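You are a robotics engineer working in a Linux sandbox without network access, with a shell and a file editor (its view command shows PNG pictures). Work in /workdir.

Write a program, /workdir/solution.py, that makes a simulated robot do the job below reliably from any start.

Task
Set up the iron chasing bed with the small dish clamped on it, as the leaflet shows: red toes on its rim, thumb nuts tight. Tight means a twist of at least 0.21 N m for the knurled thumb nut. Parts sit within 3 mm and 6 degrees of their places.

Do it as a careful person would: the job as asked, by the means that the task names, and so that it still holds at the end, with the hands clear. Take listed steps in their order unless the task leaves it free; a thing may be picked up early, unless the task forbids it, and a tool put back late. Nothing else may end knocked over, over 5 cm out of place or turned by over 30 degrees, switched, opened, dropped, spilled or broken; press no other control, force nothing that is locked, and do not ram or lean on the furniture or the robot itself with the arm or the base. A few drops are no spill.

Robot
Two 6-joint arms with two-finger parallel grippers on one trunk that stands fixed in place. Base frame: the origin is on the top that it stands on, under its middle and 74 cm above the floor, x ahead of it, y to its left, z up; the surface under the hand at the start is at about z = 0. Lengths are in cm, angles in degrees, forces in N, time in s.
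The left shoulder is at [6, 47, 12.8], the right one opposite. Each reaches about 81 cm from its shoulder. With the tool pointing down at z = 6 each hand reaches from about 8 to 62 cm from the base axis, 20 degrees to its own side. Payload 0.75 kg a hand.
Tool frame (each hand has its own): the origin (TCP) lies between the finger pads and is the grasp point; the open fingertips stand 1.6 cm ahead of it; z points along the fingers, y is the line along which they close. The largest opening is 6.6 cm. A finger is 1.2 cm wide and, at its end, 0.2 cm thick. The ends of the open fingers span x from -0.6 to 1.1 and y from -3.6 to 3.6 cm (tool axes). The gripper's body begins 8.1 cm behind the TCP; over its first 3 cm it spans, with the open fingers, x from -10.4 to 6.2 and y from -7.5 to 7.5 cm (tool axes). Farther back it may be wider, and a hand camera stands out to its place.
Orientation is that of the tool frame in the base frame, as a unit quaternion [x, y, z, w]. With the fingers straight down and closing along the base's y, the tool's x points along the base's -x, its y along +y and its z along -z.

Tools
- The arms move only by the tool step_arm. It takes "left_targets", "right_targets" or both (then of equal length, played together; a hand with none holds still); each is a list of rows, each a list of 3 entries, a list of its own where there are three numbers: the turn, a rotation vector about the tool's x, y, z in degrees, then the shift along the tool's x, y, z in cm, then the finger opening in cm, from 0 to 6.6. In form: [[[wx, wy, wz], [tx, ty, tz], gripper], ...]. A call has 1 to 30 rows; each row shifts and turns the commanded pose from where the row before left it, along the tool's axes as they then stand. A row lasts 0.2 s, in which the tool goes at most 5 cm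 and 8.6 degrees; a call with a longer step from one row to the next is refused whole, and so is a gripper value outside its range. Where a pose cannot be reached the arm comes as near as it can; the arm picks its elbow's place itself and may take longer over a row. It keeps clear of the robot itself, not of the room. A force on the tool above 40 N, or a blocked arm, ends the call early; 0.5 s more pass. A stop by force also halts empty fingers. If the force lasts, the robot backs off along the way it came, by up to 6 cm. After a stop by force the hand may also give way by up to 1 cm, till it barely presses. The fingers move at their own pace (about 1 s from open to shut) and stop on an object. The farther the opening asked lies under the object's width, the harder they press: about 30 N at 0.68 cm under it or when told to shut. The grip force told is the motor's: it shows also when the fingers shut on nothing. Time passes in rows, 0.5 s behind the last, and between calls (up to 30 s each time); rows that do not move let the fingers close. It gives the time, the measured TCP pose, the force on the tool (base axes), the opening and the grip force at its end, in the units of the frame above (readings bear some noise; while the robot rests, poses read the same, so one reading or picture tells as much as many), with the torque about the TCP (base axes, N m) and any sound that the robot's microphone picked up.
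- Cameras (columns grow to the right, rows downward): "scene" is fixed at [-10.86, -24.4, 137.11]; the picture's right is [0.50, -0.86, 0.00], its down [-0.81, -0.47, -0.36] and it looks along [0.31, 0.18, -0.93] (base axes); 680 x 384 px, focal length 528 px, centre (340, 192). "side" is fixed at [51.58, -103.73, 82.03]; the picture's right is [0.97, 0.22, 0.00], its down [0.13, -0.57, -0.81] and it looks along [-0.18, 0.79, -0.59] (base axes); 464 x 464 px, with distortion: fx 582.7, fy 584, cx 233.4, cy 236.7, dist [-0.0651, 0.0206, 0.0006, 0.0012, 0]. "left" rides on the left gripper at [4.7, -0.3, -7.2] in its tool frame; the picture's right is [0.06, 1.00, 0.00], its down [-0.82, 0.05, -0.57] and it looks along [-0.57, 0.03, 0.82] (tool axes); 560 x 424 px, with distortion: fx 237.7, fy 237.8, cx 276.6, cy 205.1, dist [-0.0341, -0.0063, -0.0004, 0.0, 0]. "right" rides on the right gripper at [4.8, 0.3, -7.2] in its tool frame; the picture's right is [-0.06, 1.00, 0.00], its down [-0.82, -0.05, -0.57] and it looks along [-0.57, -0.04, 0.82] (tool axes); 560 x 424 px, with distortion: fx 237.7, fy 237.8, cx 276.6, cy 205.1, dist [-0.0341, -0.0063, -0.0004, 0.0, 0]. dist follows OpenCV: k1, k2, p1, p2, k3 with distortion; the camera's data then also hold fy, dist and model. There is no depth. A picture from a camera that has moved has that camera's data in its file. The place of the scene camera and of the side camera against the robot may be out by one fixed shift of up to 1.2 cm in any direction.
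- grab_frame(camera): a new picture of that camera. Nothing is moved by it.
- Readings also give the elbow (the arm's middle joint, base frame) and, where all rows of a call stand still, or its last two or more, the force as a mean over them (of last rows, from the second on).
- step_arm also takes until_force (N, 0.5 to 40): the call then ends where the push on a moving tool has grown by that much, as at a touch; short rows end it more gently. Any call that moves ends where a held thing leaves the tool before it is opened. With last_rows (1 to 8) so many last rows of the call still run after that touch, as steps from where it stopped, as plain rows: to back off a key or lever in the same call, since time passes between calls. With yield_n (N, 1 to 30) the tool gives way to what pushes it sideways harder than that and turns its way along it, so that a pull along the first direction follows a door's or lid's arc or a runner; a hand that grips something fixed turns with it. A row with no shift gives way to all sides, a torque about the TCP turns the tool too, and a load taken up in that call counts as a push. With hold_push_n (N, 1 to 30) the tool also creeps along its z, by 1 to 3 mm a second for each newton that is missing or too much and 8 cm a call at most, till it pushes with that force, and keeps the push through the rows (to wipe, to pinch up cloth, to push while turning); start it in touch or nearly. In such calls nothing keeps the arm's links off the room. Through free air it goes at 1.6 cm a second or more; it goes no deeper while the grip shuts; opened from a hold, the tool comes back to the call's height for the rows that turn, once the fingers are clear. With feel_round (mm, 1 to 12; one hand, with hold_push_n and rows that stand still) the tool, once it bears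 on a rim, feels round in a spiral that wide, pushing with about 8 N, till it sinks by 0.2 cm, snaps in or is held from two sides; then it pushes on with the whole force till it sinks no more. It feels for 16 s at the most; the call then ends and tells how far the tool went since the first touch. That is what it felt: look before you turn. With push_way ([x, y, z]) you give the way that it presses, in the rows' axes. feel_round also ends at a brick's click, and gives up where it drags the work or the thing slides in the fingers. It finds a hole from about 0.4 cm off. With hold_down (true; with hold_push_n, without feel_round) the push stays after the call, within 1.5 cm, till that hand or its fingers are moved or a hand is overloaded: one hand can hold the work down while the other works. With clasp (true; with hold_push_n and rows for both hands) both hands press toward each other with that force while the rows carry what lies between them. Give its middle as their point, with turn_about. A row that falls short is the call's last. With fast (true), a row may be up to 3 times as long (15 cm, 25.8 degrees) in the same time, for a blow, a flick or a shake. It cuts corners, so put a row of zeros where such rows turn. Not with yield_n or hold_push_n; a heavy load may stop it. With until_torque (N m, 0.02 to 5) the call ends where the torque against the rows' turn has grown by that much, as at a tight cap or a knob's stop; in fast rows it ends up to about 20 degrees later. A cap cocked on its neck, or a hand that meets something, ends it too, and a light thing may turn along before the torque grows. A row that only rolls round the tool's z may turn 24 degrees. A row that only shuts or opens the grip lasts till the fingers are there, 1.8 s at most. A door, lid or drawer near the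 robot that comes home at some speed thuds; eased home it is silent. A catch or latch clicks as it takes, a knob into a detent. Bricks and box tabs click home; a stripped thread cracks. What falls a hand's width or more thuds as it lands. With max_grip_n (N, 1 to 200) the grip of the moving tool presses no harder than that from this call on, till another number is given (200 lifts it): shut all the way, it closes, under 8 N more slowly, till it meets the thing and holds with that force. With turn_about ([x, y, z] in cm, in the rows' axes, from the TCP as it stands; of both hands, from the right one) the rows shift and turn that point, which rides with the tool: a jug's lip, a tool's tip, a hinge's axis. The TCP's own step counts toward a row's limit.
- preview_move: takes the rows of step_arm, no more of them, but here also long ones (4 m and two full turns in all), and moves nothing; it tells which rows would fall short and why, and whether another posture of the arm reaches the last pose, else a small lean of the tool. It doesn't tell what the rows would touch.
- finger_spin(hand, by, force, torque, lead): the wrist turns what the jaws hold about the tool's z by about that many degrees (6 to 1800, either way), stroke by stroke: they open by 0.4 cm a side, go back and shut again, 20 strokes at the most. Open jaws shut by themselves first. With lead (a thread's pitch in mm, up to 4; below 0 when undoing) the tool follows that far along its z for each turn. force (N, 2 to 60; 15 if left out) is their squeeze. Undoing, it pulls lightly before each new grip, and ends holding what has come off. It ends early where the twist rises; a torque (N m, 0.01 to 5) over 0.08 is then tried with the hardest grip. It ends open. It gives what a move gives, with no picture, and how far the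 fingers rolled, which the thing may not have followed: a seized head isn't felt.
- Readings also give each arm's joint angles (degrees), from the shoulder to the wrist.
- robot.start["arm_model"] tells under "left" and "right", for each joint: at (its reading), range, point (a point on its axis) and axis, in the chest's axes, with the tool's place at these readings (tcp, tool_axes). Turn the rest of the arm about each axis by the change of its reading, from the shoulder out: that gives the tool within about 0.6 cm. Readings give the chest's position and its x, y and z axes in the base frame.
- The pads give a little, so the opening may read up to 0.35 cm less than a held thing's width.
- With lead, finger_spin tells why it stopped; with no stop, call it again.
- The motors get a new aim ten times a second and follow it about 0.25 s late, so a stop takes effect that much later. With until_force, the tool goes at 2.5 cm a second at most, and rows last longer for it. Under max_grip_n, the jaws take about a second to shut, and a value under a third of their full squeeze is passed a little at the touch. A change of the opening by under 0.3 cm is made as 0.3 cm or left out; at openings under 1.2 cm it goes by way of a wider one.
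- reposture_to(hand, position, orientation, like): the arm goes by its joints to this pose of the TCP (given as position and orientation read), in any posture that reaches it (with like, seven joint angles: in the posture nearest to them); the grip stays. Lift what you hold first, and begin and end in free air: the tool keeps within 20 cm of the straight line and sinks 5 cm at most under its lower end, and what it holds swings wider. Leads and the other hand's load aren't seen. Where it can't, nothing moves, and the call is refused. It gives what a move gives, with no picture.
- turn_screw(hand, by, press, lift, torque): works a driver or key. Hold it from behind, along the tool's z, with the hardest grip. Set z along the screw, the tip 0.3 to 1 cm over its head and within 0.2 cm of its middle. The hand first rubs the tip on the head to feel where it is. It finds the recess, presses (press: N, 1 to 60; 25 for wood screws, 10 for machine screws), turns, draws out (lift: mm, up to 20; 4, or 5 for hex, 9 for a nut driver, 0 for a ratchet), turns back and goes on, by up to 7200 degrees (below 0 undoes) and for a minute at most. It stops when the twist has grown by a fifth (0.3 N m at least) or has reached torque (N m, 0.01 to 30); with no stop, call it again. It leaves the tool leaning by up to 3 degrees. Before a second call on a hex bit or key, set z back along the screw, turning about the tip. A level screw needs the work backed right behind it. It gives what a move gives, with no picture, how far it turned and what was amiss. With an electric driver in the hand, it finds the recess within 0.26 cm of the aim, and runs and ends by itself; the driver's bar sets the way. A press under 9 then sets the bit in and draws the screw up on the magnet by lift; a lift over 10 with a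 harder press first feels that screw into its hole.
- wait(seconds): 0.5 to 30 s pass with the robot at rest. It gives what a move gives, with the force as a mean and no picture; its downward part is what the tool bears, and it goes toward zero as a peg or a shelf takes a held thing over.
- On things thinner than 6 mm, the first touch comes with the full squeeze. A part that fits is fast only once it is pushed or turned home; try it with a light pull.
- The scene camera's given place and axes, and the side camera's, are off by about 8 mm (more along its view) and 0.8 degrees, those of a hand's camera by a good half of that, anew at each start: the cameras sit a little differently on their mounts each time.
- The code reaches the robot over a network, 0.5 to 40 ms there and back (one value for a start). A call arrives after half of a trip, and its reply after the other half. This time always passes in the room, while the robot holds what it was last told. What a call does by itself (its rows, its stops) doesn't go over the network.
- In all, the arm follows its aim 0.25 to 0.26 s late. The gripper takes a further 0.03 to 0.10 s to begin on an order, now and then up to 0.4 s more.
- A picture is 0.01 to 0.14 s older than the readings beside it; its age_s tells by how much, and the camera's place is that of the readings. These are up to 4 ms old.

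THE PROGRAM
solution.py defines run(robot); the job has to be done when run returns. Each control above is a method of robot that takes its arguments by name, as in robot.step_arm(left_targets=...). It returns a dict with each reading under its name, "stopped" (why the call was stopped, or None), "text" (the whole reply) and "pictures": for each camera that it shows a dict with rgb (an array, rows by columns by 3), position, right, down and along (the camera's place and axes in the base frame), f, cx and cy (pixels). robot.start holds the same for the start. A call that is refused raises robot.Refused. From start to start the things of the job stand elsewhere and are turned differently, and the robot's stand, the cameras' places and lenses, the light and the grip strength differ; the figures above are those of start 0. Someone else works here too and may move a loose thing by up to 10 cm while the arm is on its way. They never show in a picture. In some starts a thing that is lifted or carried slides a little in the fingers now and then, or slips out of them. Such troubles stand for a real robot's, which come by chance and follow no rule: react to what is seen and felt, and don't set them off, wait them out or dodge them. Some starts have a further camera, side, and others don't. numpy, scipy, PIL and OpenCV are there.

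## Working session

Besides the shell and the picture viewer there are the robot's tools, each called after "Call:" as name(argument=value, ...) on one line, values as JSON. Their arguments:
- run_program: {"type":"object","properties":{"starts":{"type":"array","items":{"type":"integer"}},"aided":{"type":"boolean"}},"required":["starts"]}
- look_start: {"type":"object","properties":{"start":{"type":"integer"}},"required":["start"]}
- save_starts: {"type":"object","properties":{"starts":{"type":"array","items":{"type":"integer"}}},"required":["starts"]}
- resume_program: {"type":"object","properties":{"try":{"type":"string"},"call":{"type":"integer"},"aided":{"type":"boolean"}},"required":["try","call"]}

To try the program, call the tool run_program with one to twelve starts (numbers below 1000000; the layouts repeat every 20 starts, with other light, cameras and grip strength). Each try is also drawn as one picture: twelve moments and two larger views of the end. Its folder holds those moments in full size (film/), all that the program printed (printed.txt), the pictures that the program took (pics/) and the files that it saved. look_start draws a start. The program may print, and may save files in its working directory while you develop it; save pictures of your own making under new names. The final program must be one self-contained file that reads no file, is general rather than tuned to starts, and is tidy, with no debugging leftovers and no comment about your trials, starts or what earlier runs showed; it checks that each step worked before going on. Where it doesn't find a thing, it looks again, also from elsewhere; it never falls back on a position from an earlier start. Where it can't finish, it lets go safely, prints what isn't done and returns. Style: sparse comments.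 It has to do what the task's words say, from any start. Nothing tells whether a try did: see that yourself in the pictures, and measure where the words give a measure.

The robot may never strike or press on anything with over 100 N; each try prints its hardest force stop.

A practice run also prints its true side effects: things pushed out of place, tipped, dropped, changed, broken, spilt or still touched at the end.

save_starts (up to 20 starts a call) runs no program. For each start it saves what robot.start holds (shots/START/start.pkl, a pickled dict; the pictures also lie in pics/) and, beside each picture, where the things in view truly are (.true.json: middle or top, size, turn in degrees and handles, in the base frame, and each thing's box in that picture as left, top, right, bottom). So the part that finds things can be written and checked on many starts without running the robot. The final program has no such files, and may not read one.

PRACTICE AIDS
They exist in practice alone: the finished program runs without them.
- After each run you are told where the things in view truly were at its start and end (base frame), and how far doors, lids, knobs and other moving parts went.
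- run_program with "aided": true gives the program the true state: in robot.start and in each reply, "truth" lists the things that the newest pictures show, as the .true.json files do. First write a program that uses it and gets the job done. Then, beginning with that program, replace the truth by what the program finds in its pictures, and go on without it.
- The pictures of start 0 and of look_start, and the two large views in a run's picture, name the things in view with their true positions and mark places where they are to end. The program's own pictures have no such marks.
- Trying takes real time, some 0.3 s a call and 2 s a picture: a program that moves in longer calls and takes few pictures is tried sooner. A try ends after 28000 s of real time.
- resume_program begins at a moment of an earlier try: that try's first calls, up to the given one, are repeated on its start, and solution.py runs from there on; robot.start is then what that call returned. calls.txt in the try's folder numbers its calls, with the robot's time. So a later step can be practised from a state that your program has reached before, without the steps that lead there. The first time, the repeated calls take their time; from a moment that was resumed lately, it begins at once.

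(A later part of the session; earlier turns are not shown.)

View /tmp/m.png

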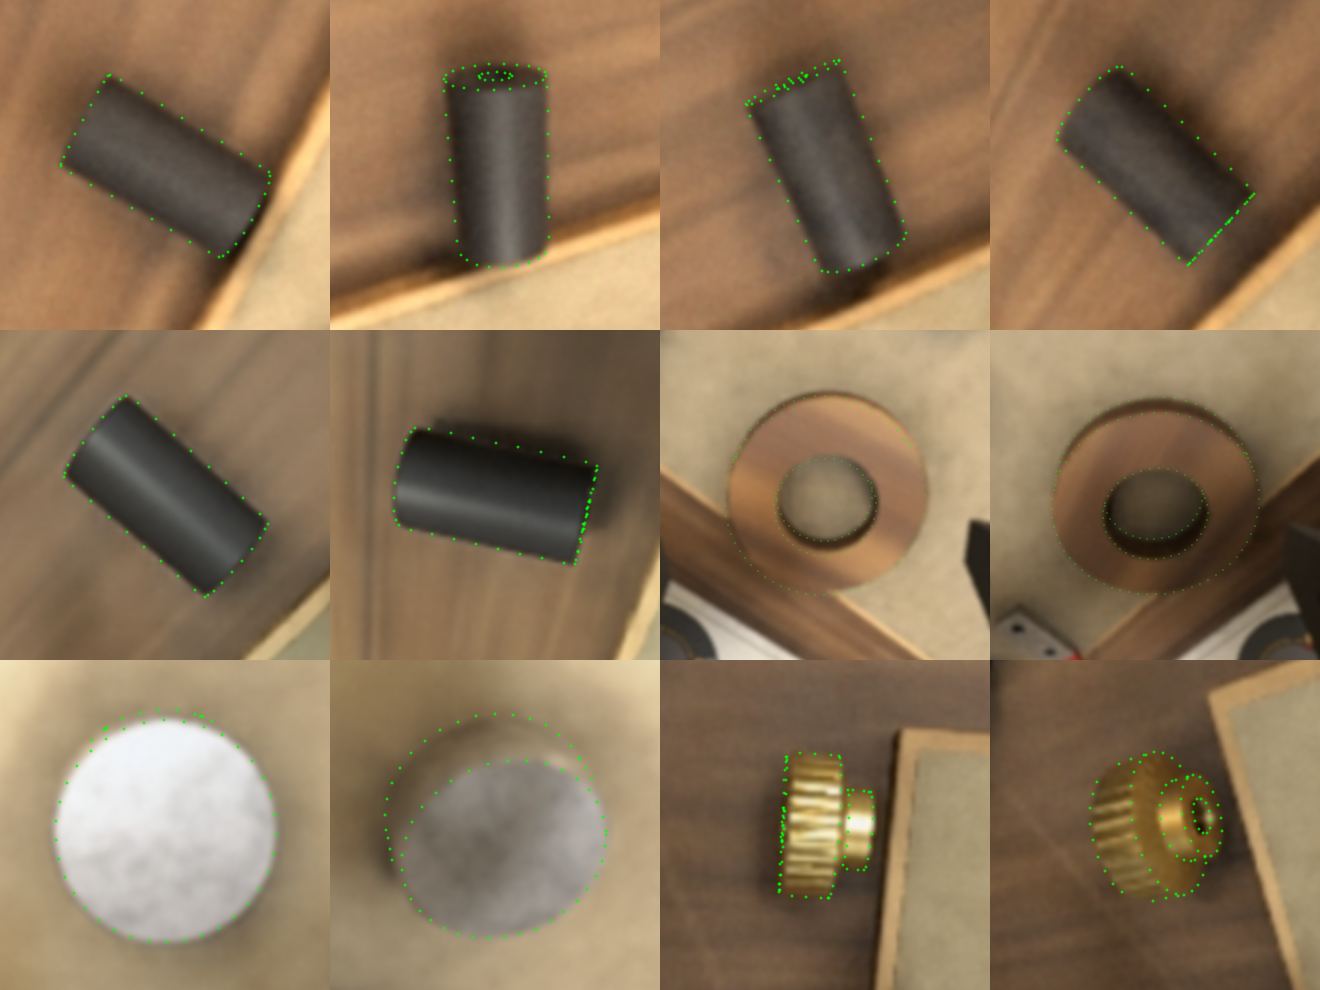

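```bash
cd /workdir; cut -c1-200 runs/009_start1/printed.txt | tail -52; cut -c1-220 runs/008_start1/printed.txt | head -120
```

```text
  turn err [-0.23 -0.02  0.12] q6 -70.3 lag 0.08 op 2.52 F [-7.4, 10.3, 0.4] M [-0.28, -0.07, 0.01]
  turn err [-0.16  0.14  0.1 ] q6 -0.3 lag 0.23 op 2.52 F [-0.1, -0.4, 3.2] M [0.3, 0.08, 0.05]
  turn err [0.02 0.14 0.05] q6 69.8 lag 0.30 op 2.52 F [-9.2, 13.5, -0.3] M [-0.14, -0.13, -0.01]
  turn err [ 0.08 -0.02  0.06] q6 140.0 lag 0.08 op 2.52 F [-3.5, 6.5, -0.6] M [-0.05, -0.19, 0.04]
  truth [ 0.1  -0.    0.35] 0 97.0 [7.7, 9.4]
  back err [0.04 0.01 0.04] q6 -139.4 lag -0.81 op 3.81 F [6.1, -8.4, 2.1] M [0.11, 0.18, -0.02]
  shut err [-0.09 -0.15  0.04] q6 -139.7 lag -0.65 op 2.52 F [4.2, -7.0, 1.6] M [0.17, 0.11, -0.04]
  turn err [-0.24 -0.03  0.01] q6 -70.5 lag 0.12 op 2.52 F [-4.9, 4.4, -0.5] M [-0.15, 0.02, 0.03]
  turn err [-0.14  0.12  0.  ] q6 -0.4 lag 0.14 op 2.52 F [-8.1, 10.9, -0.1] M [-0.01, -0.24, 0.02]
  turn err [ 0.02  0.15 -0.  ] q6 69.8 lag 0.11 op 2.5 F [6.2, -8.9, 5.6] M [0.34, 0.17, 0.07]
  turn err [ 0.08 -0.02 -0.  ] q6 139.6 lag 0.23 op 2.5 F [-1.2, 2.8, -0.2] M [-0.11, -0.24, -0.02]
  truth [ 0.1  -0.    0.35] 0 -172.0 [7.6, 9.3]
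  back err [-0.04  0.04 -0.06] q6 -139.1 lag -0.98 op 3.81 F [-2.3, 2.2, -1.0] M [0.02, -0.07, -0.01]
  shut err [-0.05 -0.02  0.06] q6 -139.7 lag -0.48 op 2.5 F [-6.9, 9.8, 0.2] M [-0.16, -0.17, -0.02]
  turn err [-0.07 -0.02  0.05] q6 -70.1 lag -0.05 op 2.5 F [-5.2, 6.9, -0.2] M [-0.21, -0.21, 0.03]
  turn err [-0.07  0.01  0.03] q6 -0.2 lag 0.07 op 2.5 F [-7.2, 11.0, -0.7] M [-0.14, -0.2, 0.05]
  turn err [-0.07  0.04  0.01] q6 69.8 lag 0.13 op 2.5 F [1.0, -1.6, 1.5] M [0.23, -0.07, 0.06]
  turn err [-0.07  0.01 -0.02] q6 140.2 lag -0.29 op 2.5 F [-1.6, 1.5, 0.3] M [0.03, -0.1, 0.04]
  truth [ 0.1  -0.    0.25] 0 -81.0 [7.5, 9.2]
  back err [0.02 0.   0.17] q6 -139.7 lag -0.61 op 3.81 F [4.4, -6.5, 1.1] M [0.14, 0.08, 0.0]
  shut err [-0.11 -0.15  0.16] q6 -139.7 lag -0.77 op 2.52 F [4.1, -7.2, 3.4] M [0.21, 0.21, 0.02]
  turn err [-0.25 -0.02  0.16] q6 -70.4 lag -0.04 op 2.52 F [-0.6, 0.1, 2.5] M [0.01, 0.13, 0.08]
  turn err [-0.16  0.14  0.14] q6 -0.0 lag -0.27 op 2.52 F [-11.6, 16.5, -0.9] M [-0.02, -0.27, 0.03]
  turn err [0.03 0.18 0.11] q6 70.0 lag -0.09 op 2.52 F [6.1, -8.9, 7.3] M [0.24, 0.28, 0.03]
  turn err [ 0.11 -0.04  0.1 ] q6 139.9 lag -0.03 op 2.52 F [-4.2, 8.1, 0.2] M [-0.07, -0.21, 0.04]
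  truth [ 0.1  -0.    0.15] 0 7.0 [7.5, 9.2]
  back err [ 0.04  0.02 -0.04] q6 -139.5 lag -0.99 op 3.81 F [6.8, -9.9, 2.4] M [0.17, 0.02, 0.04]
  shut err [-0.06 -0.1  -0.04] q6 -139.9 lag -0.74 op 2.55 F [1.8, -1.2, 0.4] M [0.05, -0.06, 0.0]
  turn err [-0.17 -0.   -0.05] q6 -70.5 lag -0.14 op 2.52 F [-2.9, 3.2, -0.4] M [-0.15, 0.02, 0.02]
  turn err [-0.13  0.1  -0.06] q6 -0.5 lag -0.06 op 2.52 F [1.6, -2.7, 1.3] M [0.39, 0.03, 0.08]
  turn err [ 0.02  0.1  -0.07] q6 69.8 lag -0.15 op 2.52 F [-7.0, 10.8, 0.0] M [-0.11, -0.14, 0.06]
  turn err [ 0.03 -0.01 -0.09] q6 139.9 lag -0.36 op 2.52 F [2.3, -3.7, -0.4] M [0.17, -0.15, 0.1]
  truth [ 0.1  -0.    0.05] 0 97.0 [7.4, 9.1]
  back err [ 0.07 -0.05  0.41] q6 -139.5 lag -1.07 op 3.81 F [-2.1, 1.6, 0.5] M [0.07, 0.03, 0.0]
  shut err [-0.1  -0.21  0.33] q6 -139.8 lag -0.98 op 2.52 F [5.5, -8.7, 5.9] M [0.2, 0.25, -0.02]
  turn err [-0.33 -0.07  0.29] q6 -70.3 lag -0.46 op 2.52 F [-0.7, 1.4, 2.7] M [0.12, 0.0, 0.07]
  turn err [-0.19  0.18  0.24] q6 -0.1 lag -0.47 op 2.5 F [-0.8, 0.2, 5.2] M [0.34, 0.17, 0.06]
   # 362 step_arm stopped in row 5 (left hand): the torque grew by the amount asked; the commanded pose is now the measured one ['stopped in row 5 (left hand): the torque grew by the amount asked; the
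  turn err [-0.06  0.16  0.25] q6 41.6 lag 0.00 op 2.52 F [-6.3, 9.4, 0.1] M [-0.17, -0.08, -0.22]
  truth [ 0.1  -0.    0.05] 0 -72.0 [7.3, 9.0]
== stall call 363 cpu 2
  more err [-0.07  0.17  0.25] q6 41.5 lag 1.16 op 2.5 F [5.9, -7.5, 4.5] M [0.21, 0.21, 0.01]
  more err [-0.07  0.17  0.24] q6 41.5 lag 2.16 op 2.5 F [7.8, -11.6, 6.5] M [0.25, 0.2, 0.13]
  more err [-0.06  0.17  0.26] q6 42.0 lag 2.67 op 2.5 F [-10.5, 13.0, -0.8] M [-0.13, -0.27, 0.23]
  more err [-0.07  0.17  0.25] q6 42.7 lag 2.93 op 2.52 F [2.5, -3.3, 2.9] M [0.21, 0.15, 0.29]
  more err [-0.07  0.17  0.25] q6 43.5 lag 3.13 op 2.52 F [3.9, -5.8, 4.4] M [0.24, 0.18, 0.3]
  more err [-0.06  0.15  0.27] q6 44.7 lag 2.98 op 2.52 F [-9.5, 12.2, -0.2] M [-0.16, -0.31, 0.29]
  more err [-0.07  0.16  0.26] q6 45.2 lag 3.50 op 2.52 F [7.6, -11.7, 7.7] M [0.24, 0.18, 0.34]
  more err [-0.06  0.17  0.26] q6 45.9 lag 3.77 op 2.52 F [-2.1, 1.4, 0.1] M [-0.03, -0.07, 0.35]
  truth [ 0.1  -0.    0.05] 0 -73.0 [7.3, 9.0]
  open err [-0.08  0.18  0.27] q6 48.3 lag 1.40 op 3.81 F [-4.5, 5.6, -1.8] M [-0.11, -0.17, 0.0]
  truth [ 0.1  -0.    0.05] 0 -73.0 [7.3, 9.0]
calibrated left 0.6 [ 0.73  0.66 -0.21 -5.1  -0.07  0.85  0.1   0.09 -0.06 -0.57 -0.74 -0.05 -0.01  0.16  0.24 -0.34] [30.61  1.68  2.8 ] -0.89
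calibrated right 0.59 [-0.59 -0.29  0.29 -1.15 -1.49 -2.81 -1.5  -0.28  0.03  0.03 -0.06 -0.04 -0.06  0.15 -0.09 -0.29] [30.61  1.68  2.8 ] -0.89
== calibrated call 45 cpu 5
== oracle call 48 cpu 5
  seen stake by right at [ 26.42 -34.84   1.89] d [0.08 0.02 0.09] tilt 0.7/0 sc 0.71
  plan right cost 0.8 final True open 6.0 tilt 1->0 to [30.61  1.68  3.6 ] q [ 30.   7. 126.   2.  50.   1.] [63. 59. 39.  1. 84.  6.] 0.6s
  pregrasp d [ 0.02  0.04 -0.04] sc 0.67 am 56 truth d [0.1  0.06 0.04]
  gripped stake op 4.32 F 33.2 err [-0.07 -0.   -0.05] [-0.02 -0.11  0.17]
  in hand d [-0.09 -0.    0.05  0.79 -0.75  0.  ] sc 0.59 am 47 op 4.32 truth d [0.08 0.05 0.07] tilt 1.5/1
  bed sh 0.63 am 49 d [0.05 0.04 0.02]
  above [0.01 0.02 1.55]
  in [ 0.02 -0.01  0.16]
  near [ 0.02 -0.    0.17]
  down [ 0.02 -0.02 -0.  ] [-5.9, -10.4, -2.1]
  placed [0. 0. 0.] 0 -21.0
== 0 stake call 68 cpu 6
  seen ring by right at [ 41.93 -19.4    1.91] d [ 0.05 -0.    0.11] tilt 0.7/0 sc 0.64
  plan right cost 1.4 final True open 3.8000000000000003 tilt 1->0 to [30.61  1.68  4.5 ] q [42. 40. 75.  1. 66.  5.] [66. 57. 40.  1. 85. -6.] 0.4s
  pregrasp d [ 0.02  0.04 -0.  ] sc 0.63 am 122 truth d [0.07 0.04 0.11]
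  gripped ring op 2.18 F 33.0 err [0.02 0.04 0.05] [ 0.06  0.05 -0.02]
  in hand d [ 0.11  0.03  0.01  1.69  0.14 -0.  ] sc 0.59 am 92 op 2.18 truth d [0.08 0.06 0.07] tilt 2.2/1
  bed sh 0.62 am 42 d [ 0.03  0.03 -0.  ]
  above [-0.01 -0.06  1.15]
  in [ 0.08  0.04 -0.2 ]
  down [-0.04 -0.05  0.02] [1.8, 4.2, -0.7]
  placed [-0.1 -0.1  0. ] 0 117.0
== 1 ring call 93 cpu 7
  seen pillar by left at [25.63 28.96  2.93] d [-0.    0.    0.13] tilt 1.0/0 sc 0.69
  plan left cost 0.1 final True open 3.6 tilt 1->0 to [39.01  1.55  4.6 ] q [-44.   7. 123.   6.  51.  -4.] [-55.  61.  34.   5.  87. -39.] 1.3s
  pregrasp d [0.01 0.01 0.02] sc 0.65 am 52 truth d [0.01 0.01 0.15]
  gripped pillar op 1.9 F 33.1 err [0.06 0.01 0.07] [-0.05  0.29 -0.15]
  in hand d [ 0.05 -0.01  0.    0.13 -0.69  0.  ] sc 0.60 am 32 op 1.9 truth d [-0.05  0.04  0.23] tilt 0.7/1
  bed sh 0.61 am 48 d [0.1  0.05 0.01]
  above [-0.02 -0.03  6.03]
  in [-0.03 -0.05  4.82]
  near [-0.09  0.06  0.63]
  down [-0.09  0.04  0.2 ] [-5.6, 8.0, -2.5]
  placed [0. 0. 0.] 0 -53.0
== 2 pillar call 118 cpu 9
  seen pillar by left at [10.75 16.71  1.83] d [ 0.01 -0.07  0.03] tilt 0.1/0 sc 0.70
  plan left cost 0.0 final True open 3.6 tilt 0->0 to [26.52  9.02  4.6 ] q [-82.  15. 115.   5.  51.   5.] [-63.  32.  83.   5.  66.  -2.] 1.3s
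  pregrasp d [ 0.02 -0.01 -0.07] sc 0.61 am 52 truth d [ 0.03 -0.09 -0.03]
  gripped pillar op 1.89 F 32.9 err [-0.02 -0.06 -0.01] [ 0.16 -0.1   0.03]
  in hand d [ 0.14 -0.    0.01  0.04 -0.44  0.  ] sc 0.63 am 34 op 1.89 truth d [-0.05  0.02  0.01] tilt 0.3/1
  bed sh 0.62 am 74 d [ 0.02  0.05 -0.  ]
  above [-0.02  0.05  6.05]
  in [-0.1   0.05  4.71]
  near [-0.06  0.05  0.23]
  down [-0.05  0.01  0.04] [-2.5, 2.9, 2.1]
  placed [0.   0.03 0.  ] 0 -84.0
== 3 pillar call 139 cpu 10
  seen pillar by left at [13.94 29.99  1.87] d [-0.01 -0.05  0.07] tilt 0.5/0 sc 0.73
  plan left cost 0.8 final True open 3.6 tilt 9->10 to [26.3  -5.53  4.6 ] q [-66.   1. 132.   5.  57.  -0.] [-66.  59.  37.  -6.  84. -94.] 0.7s
  pregrasp d [0.05 0.03 0.05] sc 0.59 am 39 truth d [ 0.04 -0.02  0.12]
  gripped pillar op 1.89 F 33.0 err [-0.01  0.03 -0.06] [ 0.13  0.42 -0.18]
  in hand d [ 0.05 -0.01  0.04 -0.25 -0.31 -0.04] sc 0.47 am 31 op 1.89 truth d [-0.04  0.04  0.13] tilt 0.8/1
  bed sh 0.65 am 94 d [-0.02 -0.02 -0.03]
  above [-0.04 -0.02  6.08]
  in [0.01 0.04 4.61]
  near [0.06 0.11 0.24]
  down [0.04 0.08 0.15] [-0.8, 1.5, 2.6]
  placed [-0.1  -0.02  0.  ] 0 -173.0
== 4 pillar call 163 cpu 11
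  seen dish by left at [41.26 32.45  2.02] d [-0.03  0.03  0.02] tilt 1.3/0 sc 0.61
  plan left cost 0.7 final True open 2.2 tilt 13->12 to [30.61  1.68  5.4 ] q [ -6.  23. 105. -10.  54.   1.] [-50.  45.  62.  -7.  74.  -1.] 0.8s
  pregrasp d [ 0.05 -0.11 -0.09] sc 0.69 am 119 truth d [ 0.01 -0.07 -0.07]
  gripped dish op 0.46 F 32.8 err [-0.01 -0.03 -0.06] [ 0.21  0.21 -0.48]
  in hand d [ 0.03  0.09 -0.04 -0.46 -1.86  0.09] sc 0.40 am 51 op 0.42 truth d [-0.04 -0.1   0.5 ] tilt 2.2/6
  bed sh 0.37 am 48 d [0.08 0.04 0.02]
  above [ 0.04 -0.04  2.41]
  in [ 0.05 -0.    1.18]
  near [ 0.11 -0.09  0.52]
  down [ 0.09  0.03 -0.07] [-0.9, 0.3, 0.3]
  placed [0.2 0.1 0. ] 0 34.0
== 5 dish call 184 cpu 13
  seen clamp finger by right at [ 27.84 -16.22   1.55] d [0.11 0.06 0.05] tilt 3.4/0 sc 0.75
  plan right cost 2.7 final True open 3.6 tilt 14->15 to [39.56  1.54  6.85] q [47. 32. 91. 15. 66. 43.] [  59.   63.   26.  -12.   85. -117.] 0.1s
  pregrasp d [ 0.03 -0.01 -0.15] sc 0.81 am 73 truth d [ 0.14  0.05 -0.11]
  gripped clamp finger op 1.9 F 32.9 err [-0.05  0.06  0.07] [ 0.02 -0.06 -0.25]
  in hand d [ 0.02  0.02 -0.05  0.4   1.48  0.46] sc 0.55 am 60 op 1.9 truth d [-0.08  0.04  0.1 ] tilt 1.3/2
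  bed sh 0.60 am 33 d [ 0.1  -0.03 -0.04]
  above [0.11 0.09 3.28]
  in [ 0.04 -0.02  2.11]
  near [-0.11  0.04  0.19]
  down [-0.02  0.07  0.12] [7.8, 15.0, 6.0]
  placed [ 0.05 -0.    0.05] 0 1.0
== 6 clamp finger call 215 cpu 13
  seen clamp finger by right at [ 30.08 -23.89   1.53] d [0.07 0.02 0.03] tilt 1.0/0 sc 0.76
  plan right cost 4.2 final True open 3.6 tilt 22->23 to [26.26  9.5   6.85] q [ 39.  13. 122.  17.  28. -28.] [ 64.  60.  33.  20.  77. -56.] 0.1s
  pregrasp d [ 0.06  0.04 -0.03] sc 0.65 am 71 truth d [ 0.12  0.07 -0.  ]
  gripped clamp finger op 1.94 F 32.7 err [-0.05 -0.06 -0.04] [-0.   -0.11  0.2 ]
  in hand d [ 0.05 -0.    0.03  0.52 -0.77  0.21] sc 0.68 am 63 op 1.94 truth d [-0.02  0.17  0.06] tilt 0.6/1
  bed sh 0.63 am 38 d [-0.01  0.05  0.07]
  above [ 0.03 -0.04  2.51]
  in [-0.03  0.07  1.16]
  near [-0.01  0.05  0.49]
  down [0.03 0.13 0.06] [0.9, 1.9, -0.9]
  placed [-0.02  0.05  0.05] 0 120.0
== 7 clamp finger call 246 cpu 14
  seen clamp finger by right at [ 37.18 -35.41   1.56] d [0.05 0.02 0.06] tilt 1.1/0 sc 0.69
  plan right cost 0.9 final True open 3.6 tilt 2->3 to [26.02 -6.    6.85] q [ 20.  21. 106.   4.  54.  86.] [63. 38. 69.  1. 78.  6.] 0.1s
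  pregrasp d [ 0.04 -0.05 -0.11] sc 0.80 am 69 truth d [ 0.09 -0.03 -0.05]
  gripped clamp finger op 1.9 F 33.8 err [-0.04  0.02 -0.01] [-0.11 -0.12  0.04]
  in hand d [-0.01 -0.01  0.02  0.1   1.13  0.14] sc 0.74 am 59 op 1.9 truth d [ 0.07  0.14 -0.09] tilt 1.7/2
  bed sh 0.62 am 33 d [-0.   -0.02  0.04]
  above [0.03 0.05 2.51]
  in [0.03 0.02 1.46]
  near [0.02 0.05 0.42]
  down [ 0.02  0.05 -0.01] [0.3, 0.5, -0.3]
  placed [-0.13 -0.05  0.05] 0 -120.0
== 8 clamp finger call 267 cpu 15
  seen thumb nut by left at [13.21 -6.47  0.91] d [ 0.03 -0.02  0.01] tilt 0.8/0 sc 0.72
  plan left cost 0.2 final True open 4.38 tilt 1->0 to [39.01  1.55  8.15] q [-83.  55.  51.   4.  75. -56.] [-55.  60.  28.   5.  93.   6.] 0.5s
  pregrasp d [ 0.06 -0.01 -0.11] sc 0.75 am 51 truth d [ 0.09 -0.03 -0.09]
  gripped thumb nut op 2.69 F 33.1 err [ 0.03 -0.   -0.13] [ 0.17 -0.02  0.09]
  in hand d [-0.01  0.01  0.06 -1.08 -0.38 -0.  ] sc 0.71 am 41 op 2.69 truth d [0.05 0.   0.07] tilt 1.2/1
  bed sh 0.56 am 24 d [0.12 0.01 0.03]
  above [-0.   -0.02  1.54]
  on stud [ 0.05 -0.17  1.14] [3.8, -5.4, 4.8]
== nut on call 286 cpu 15
```

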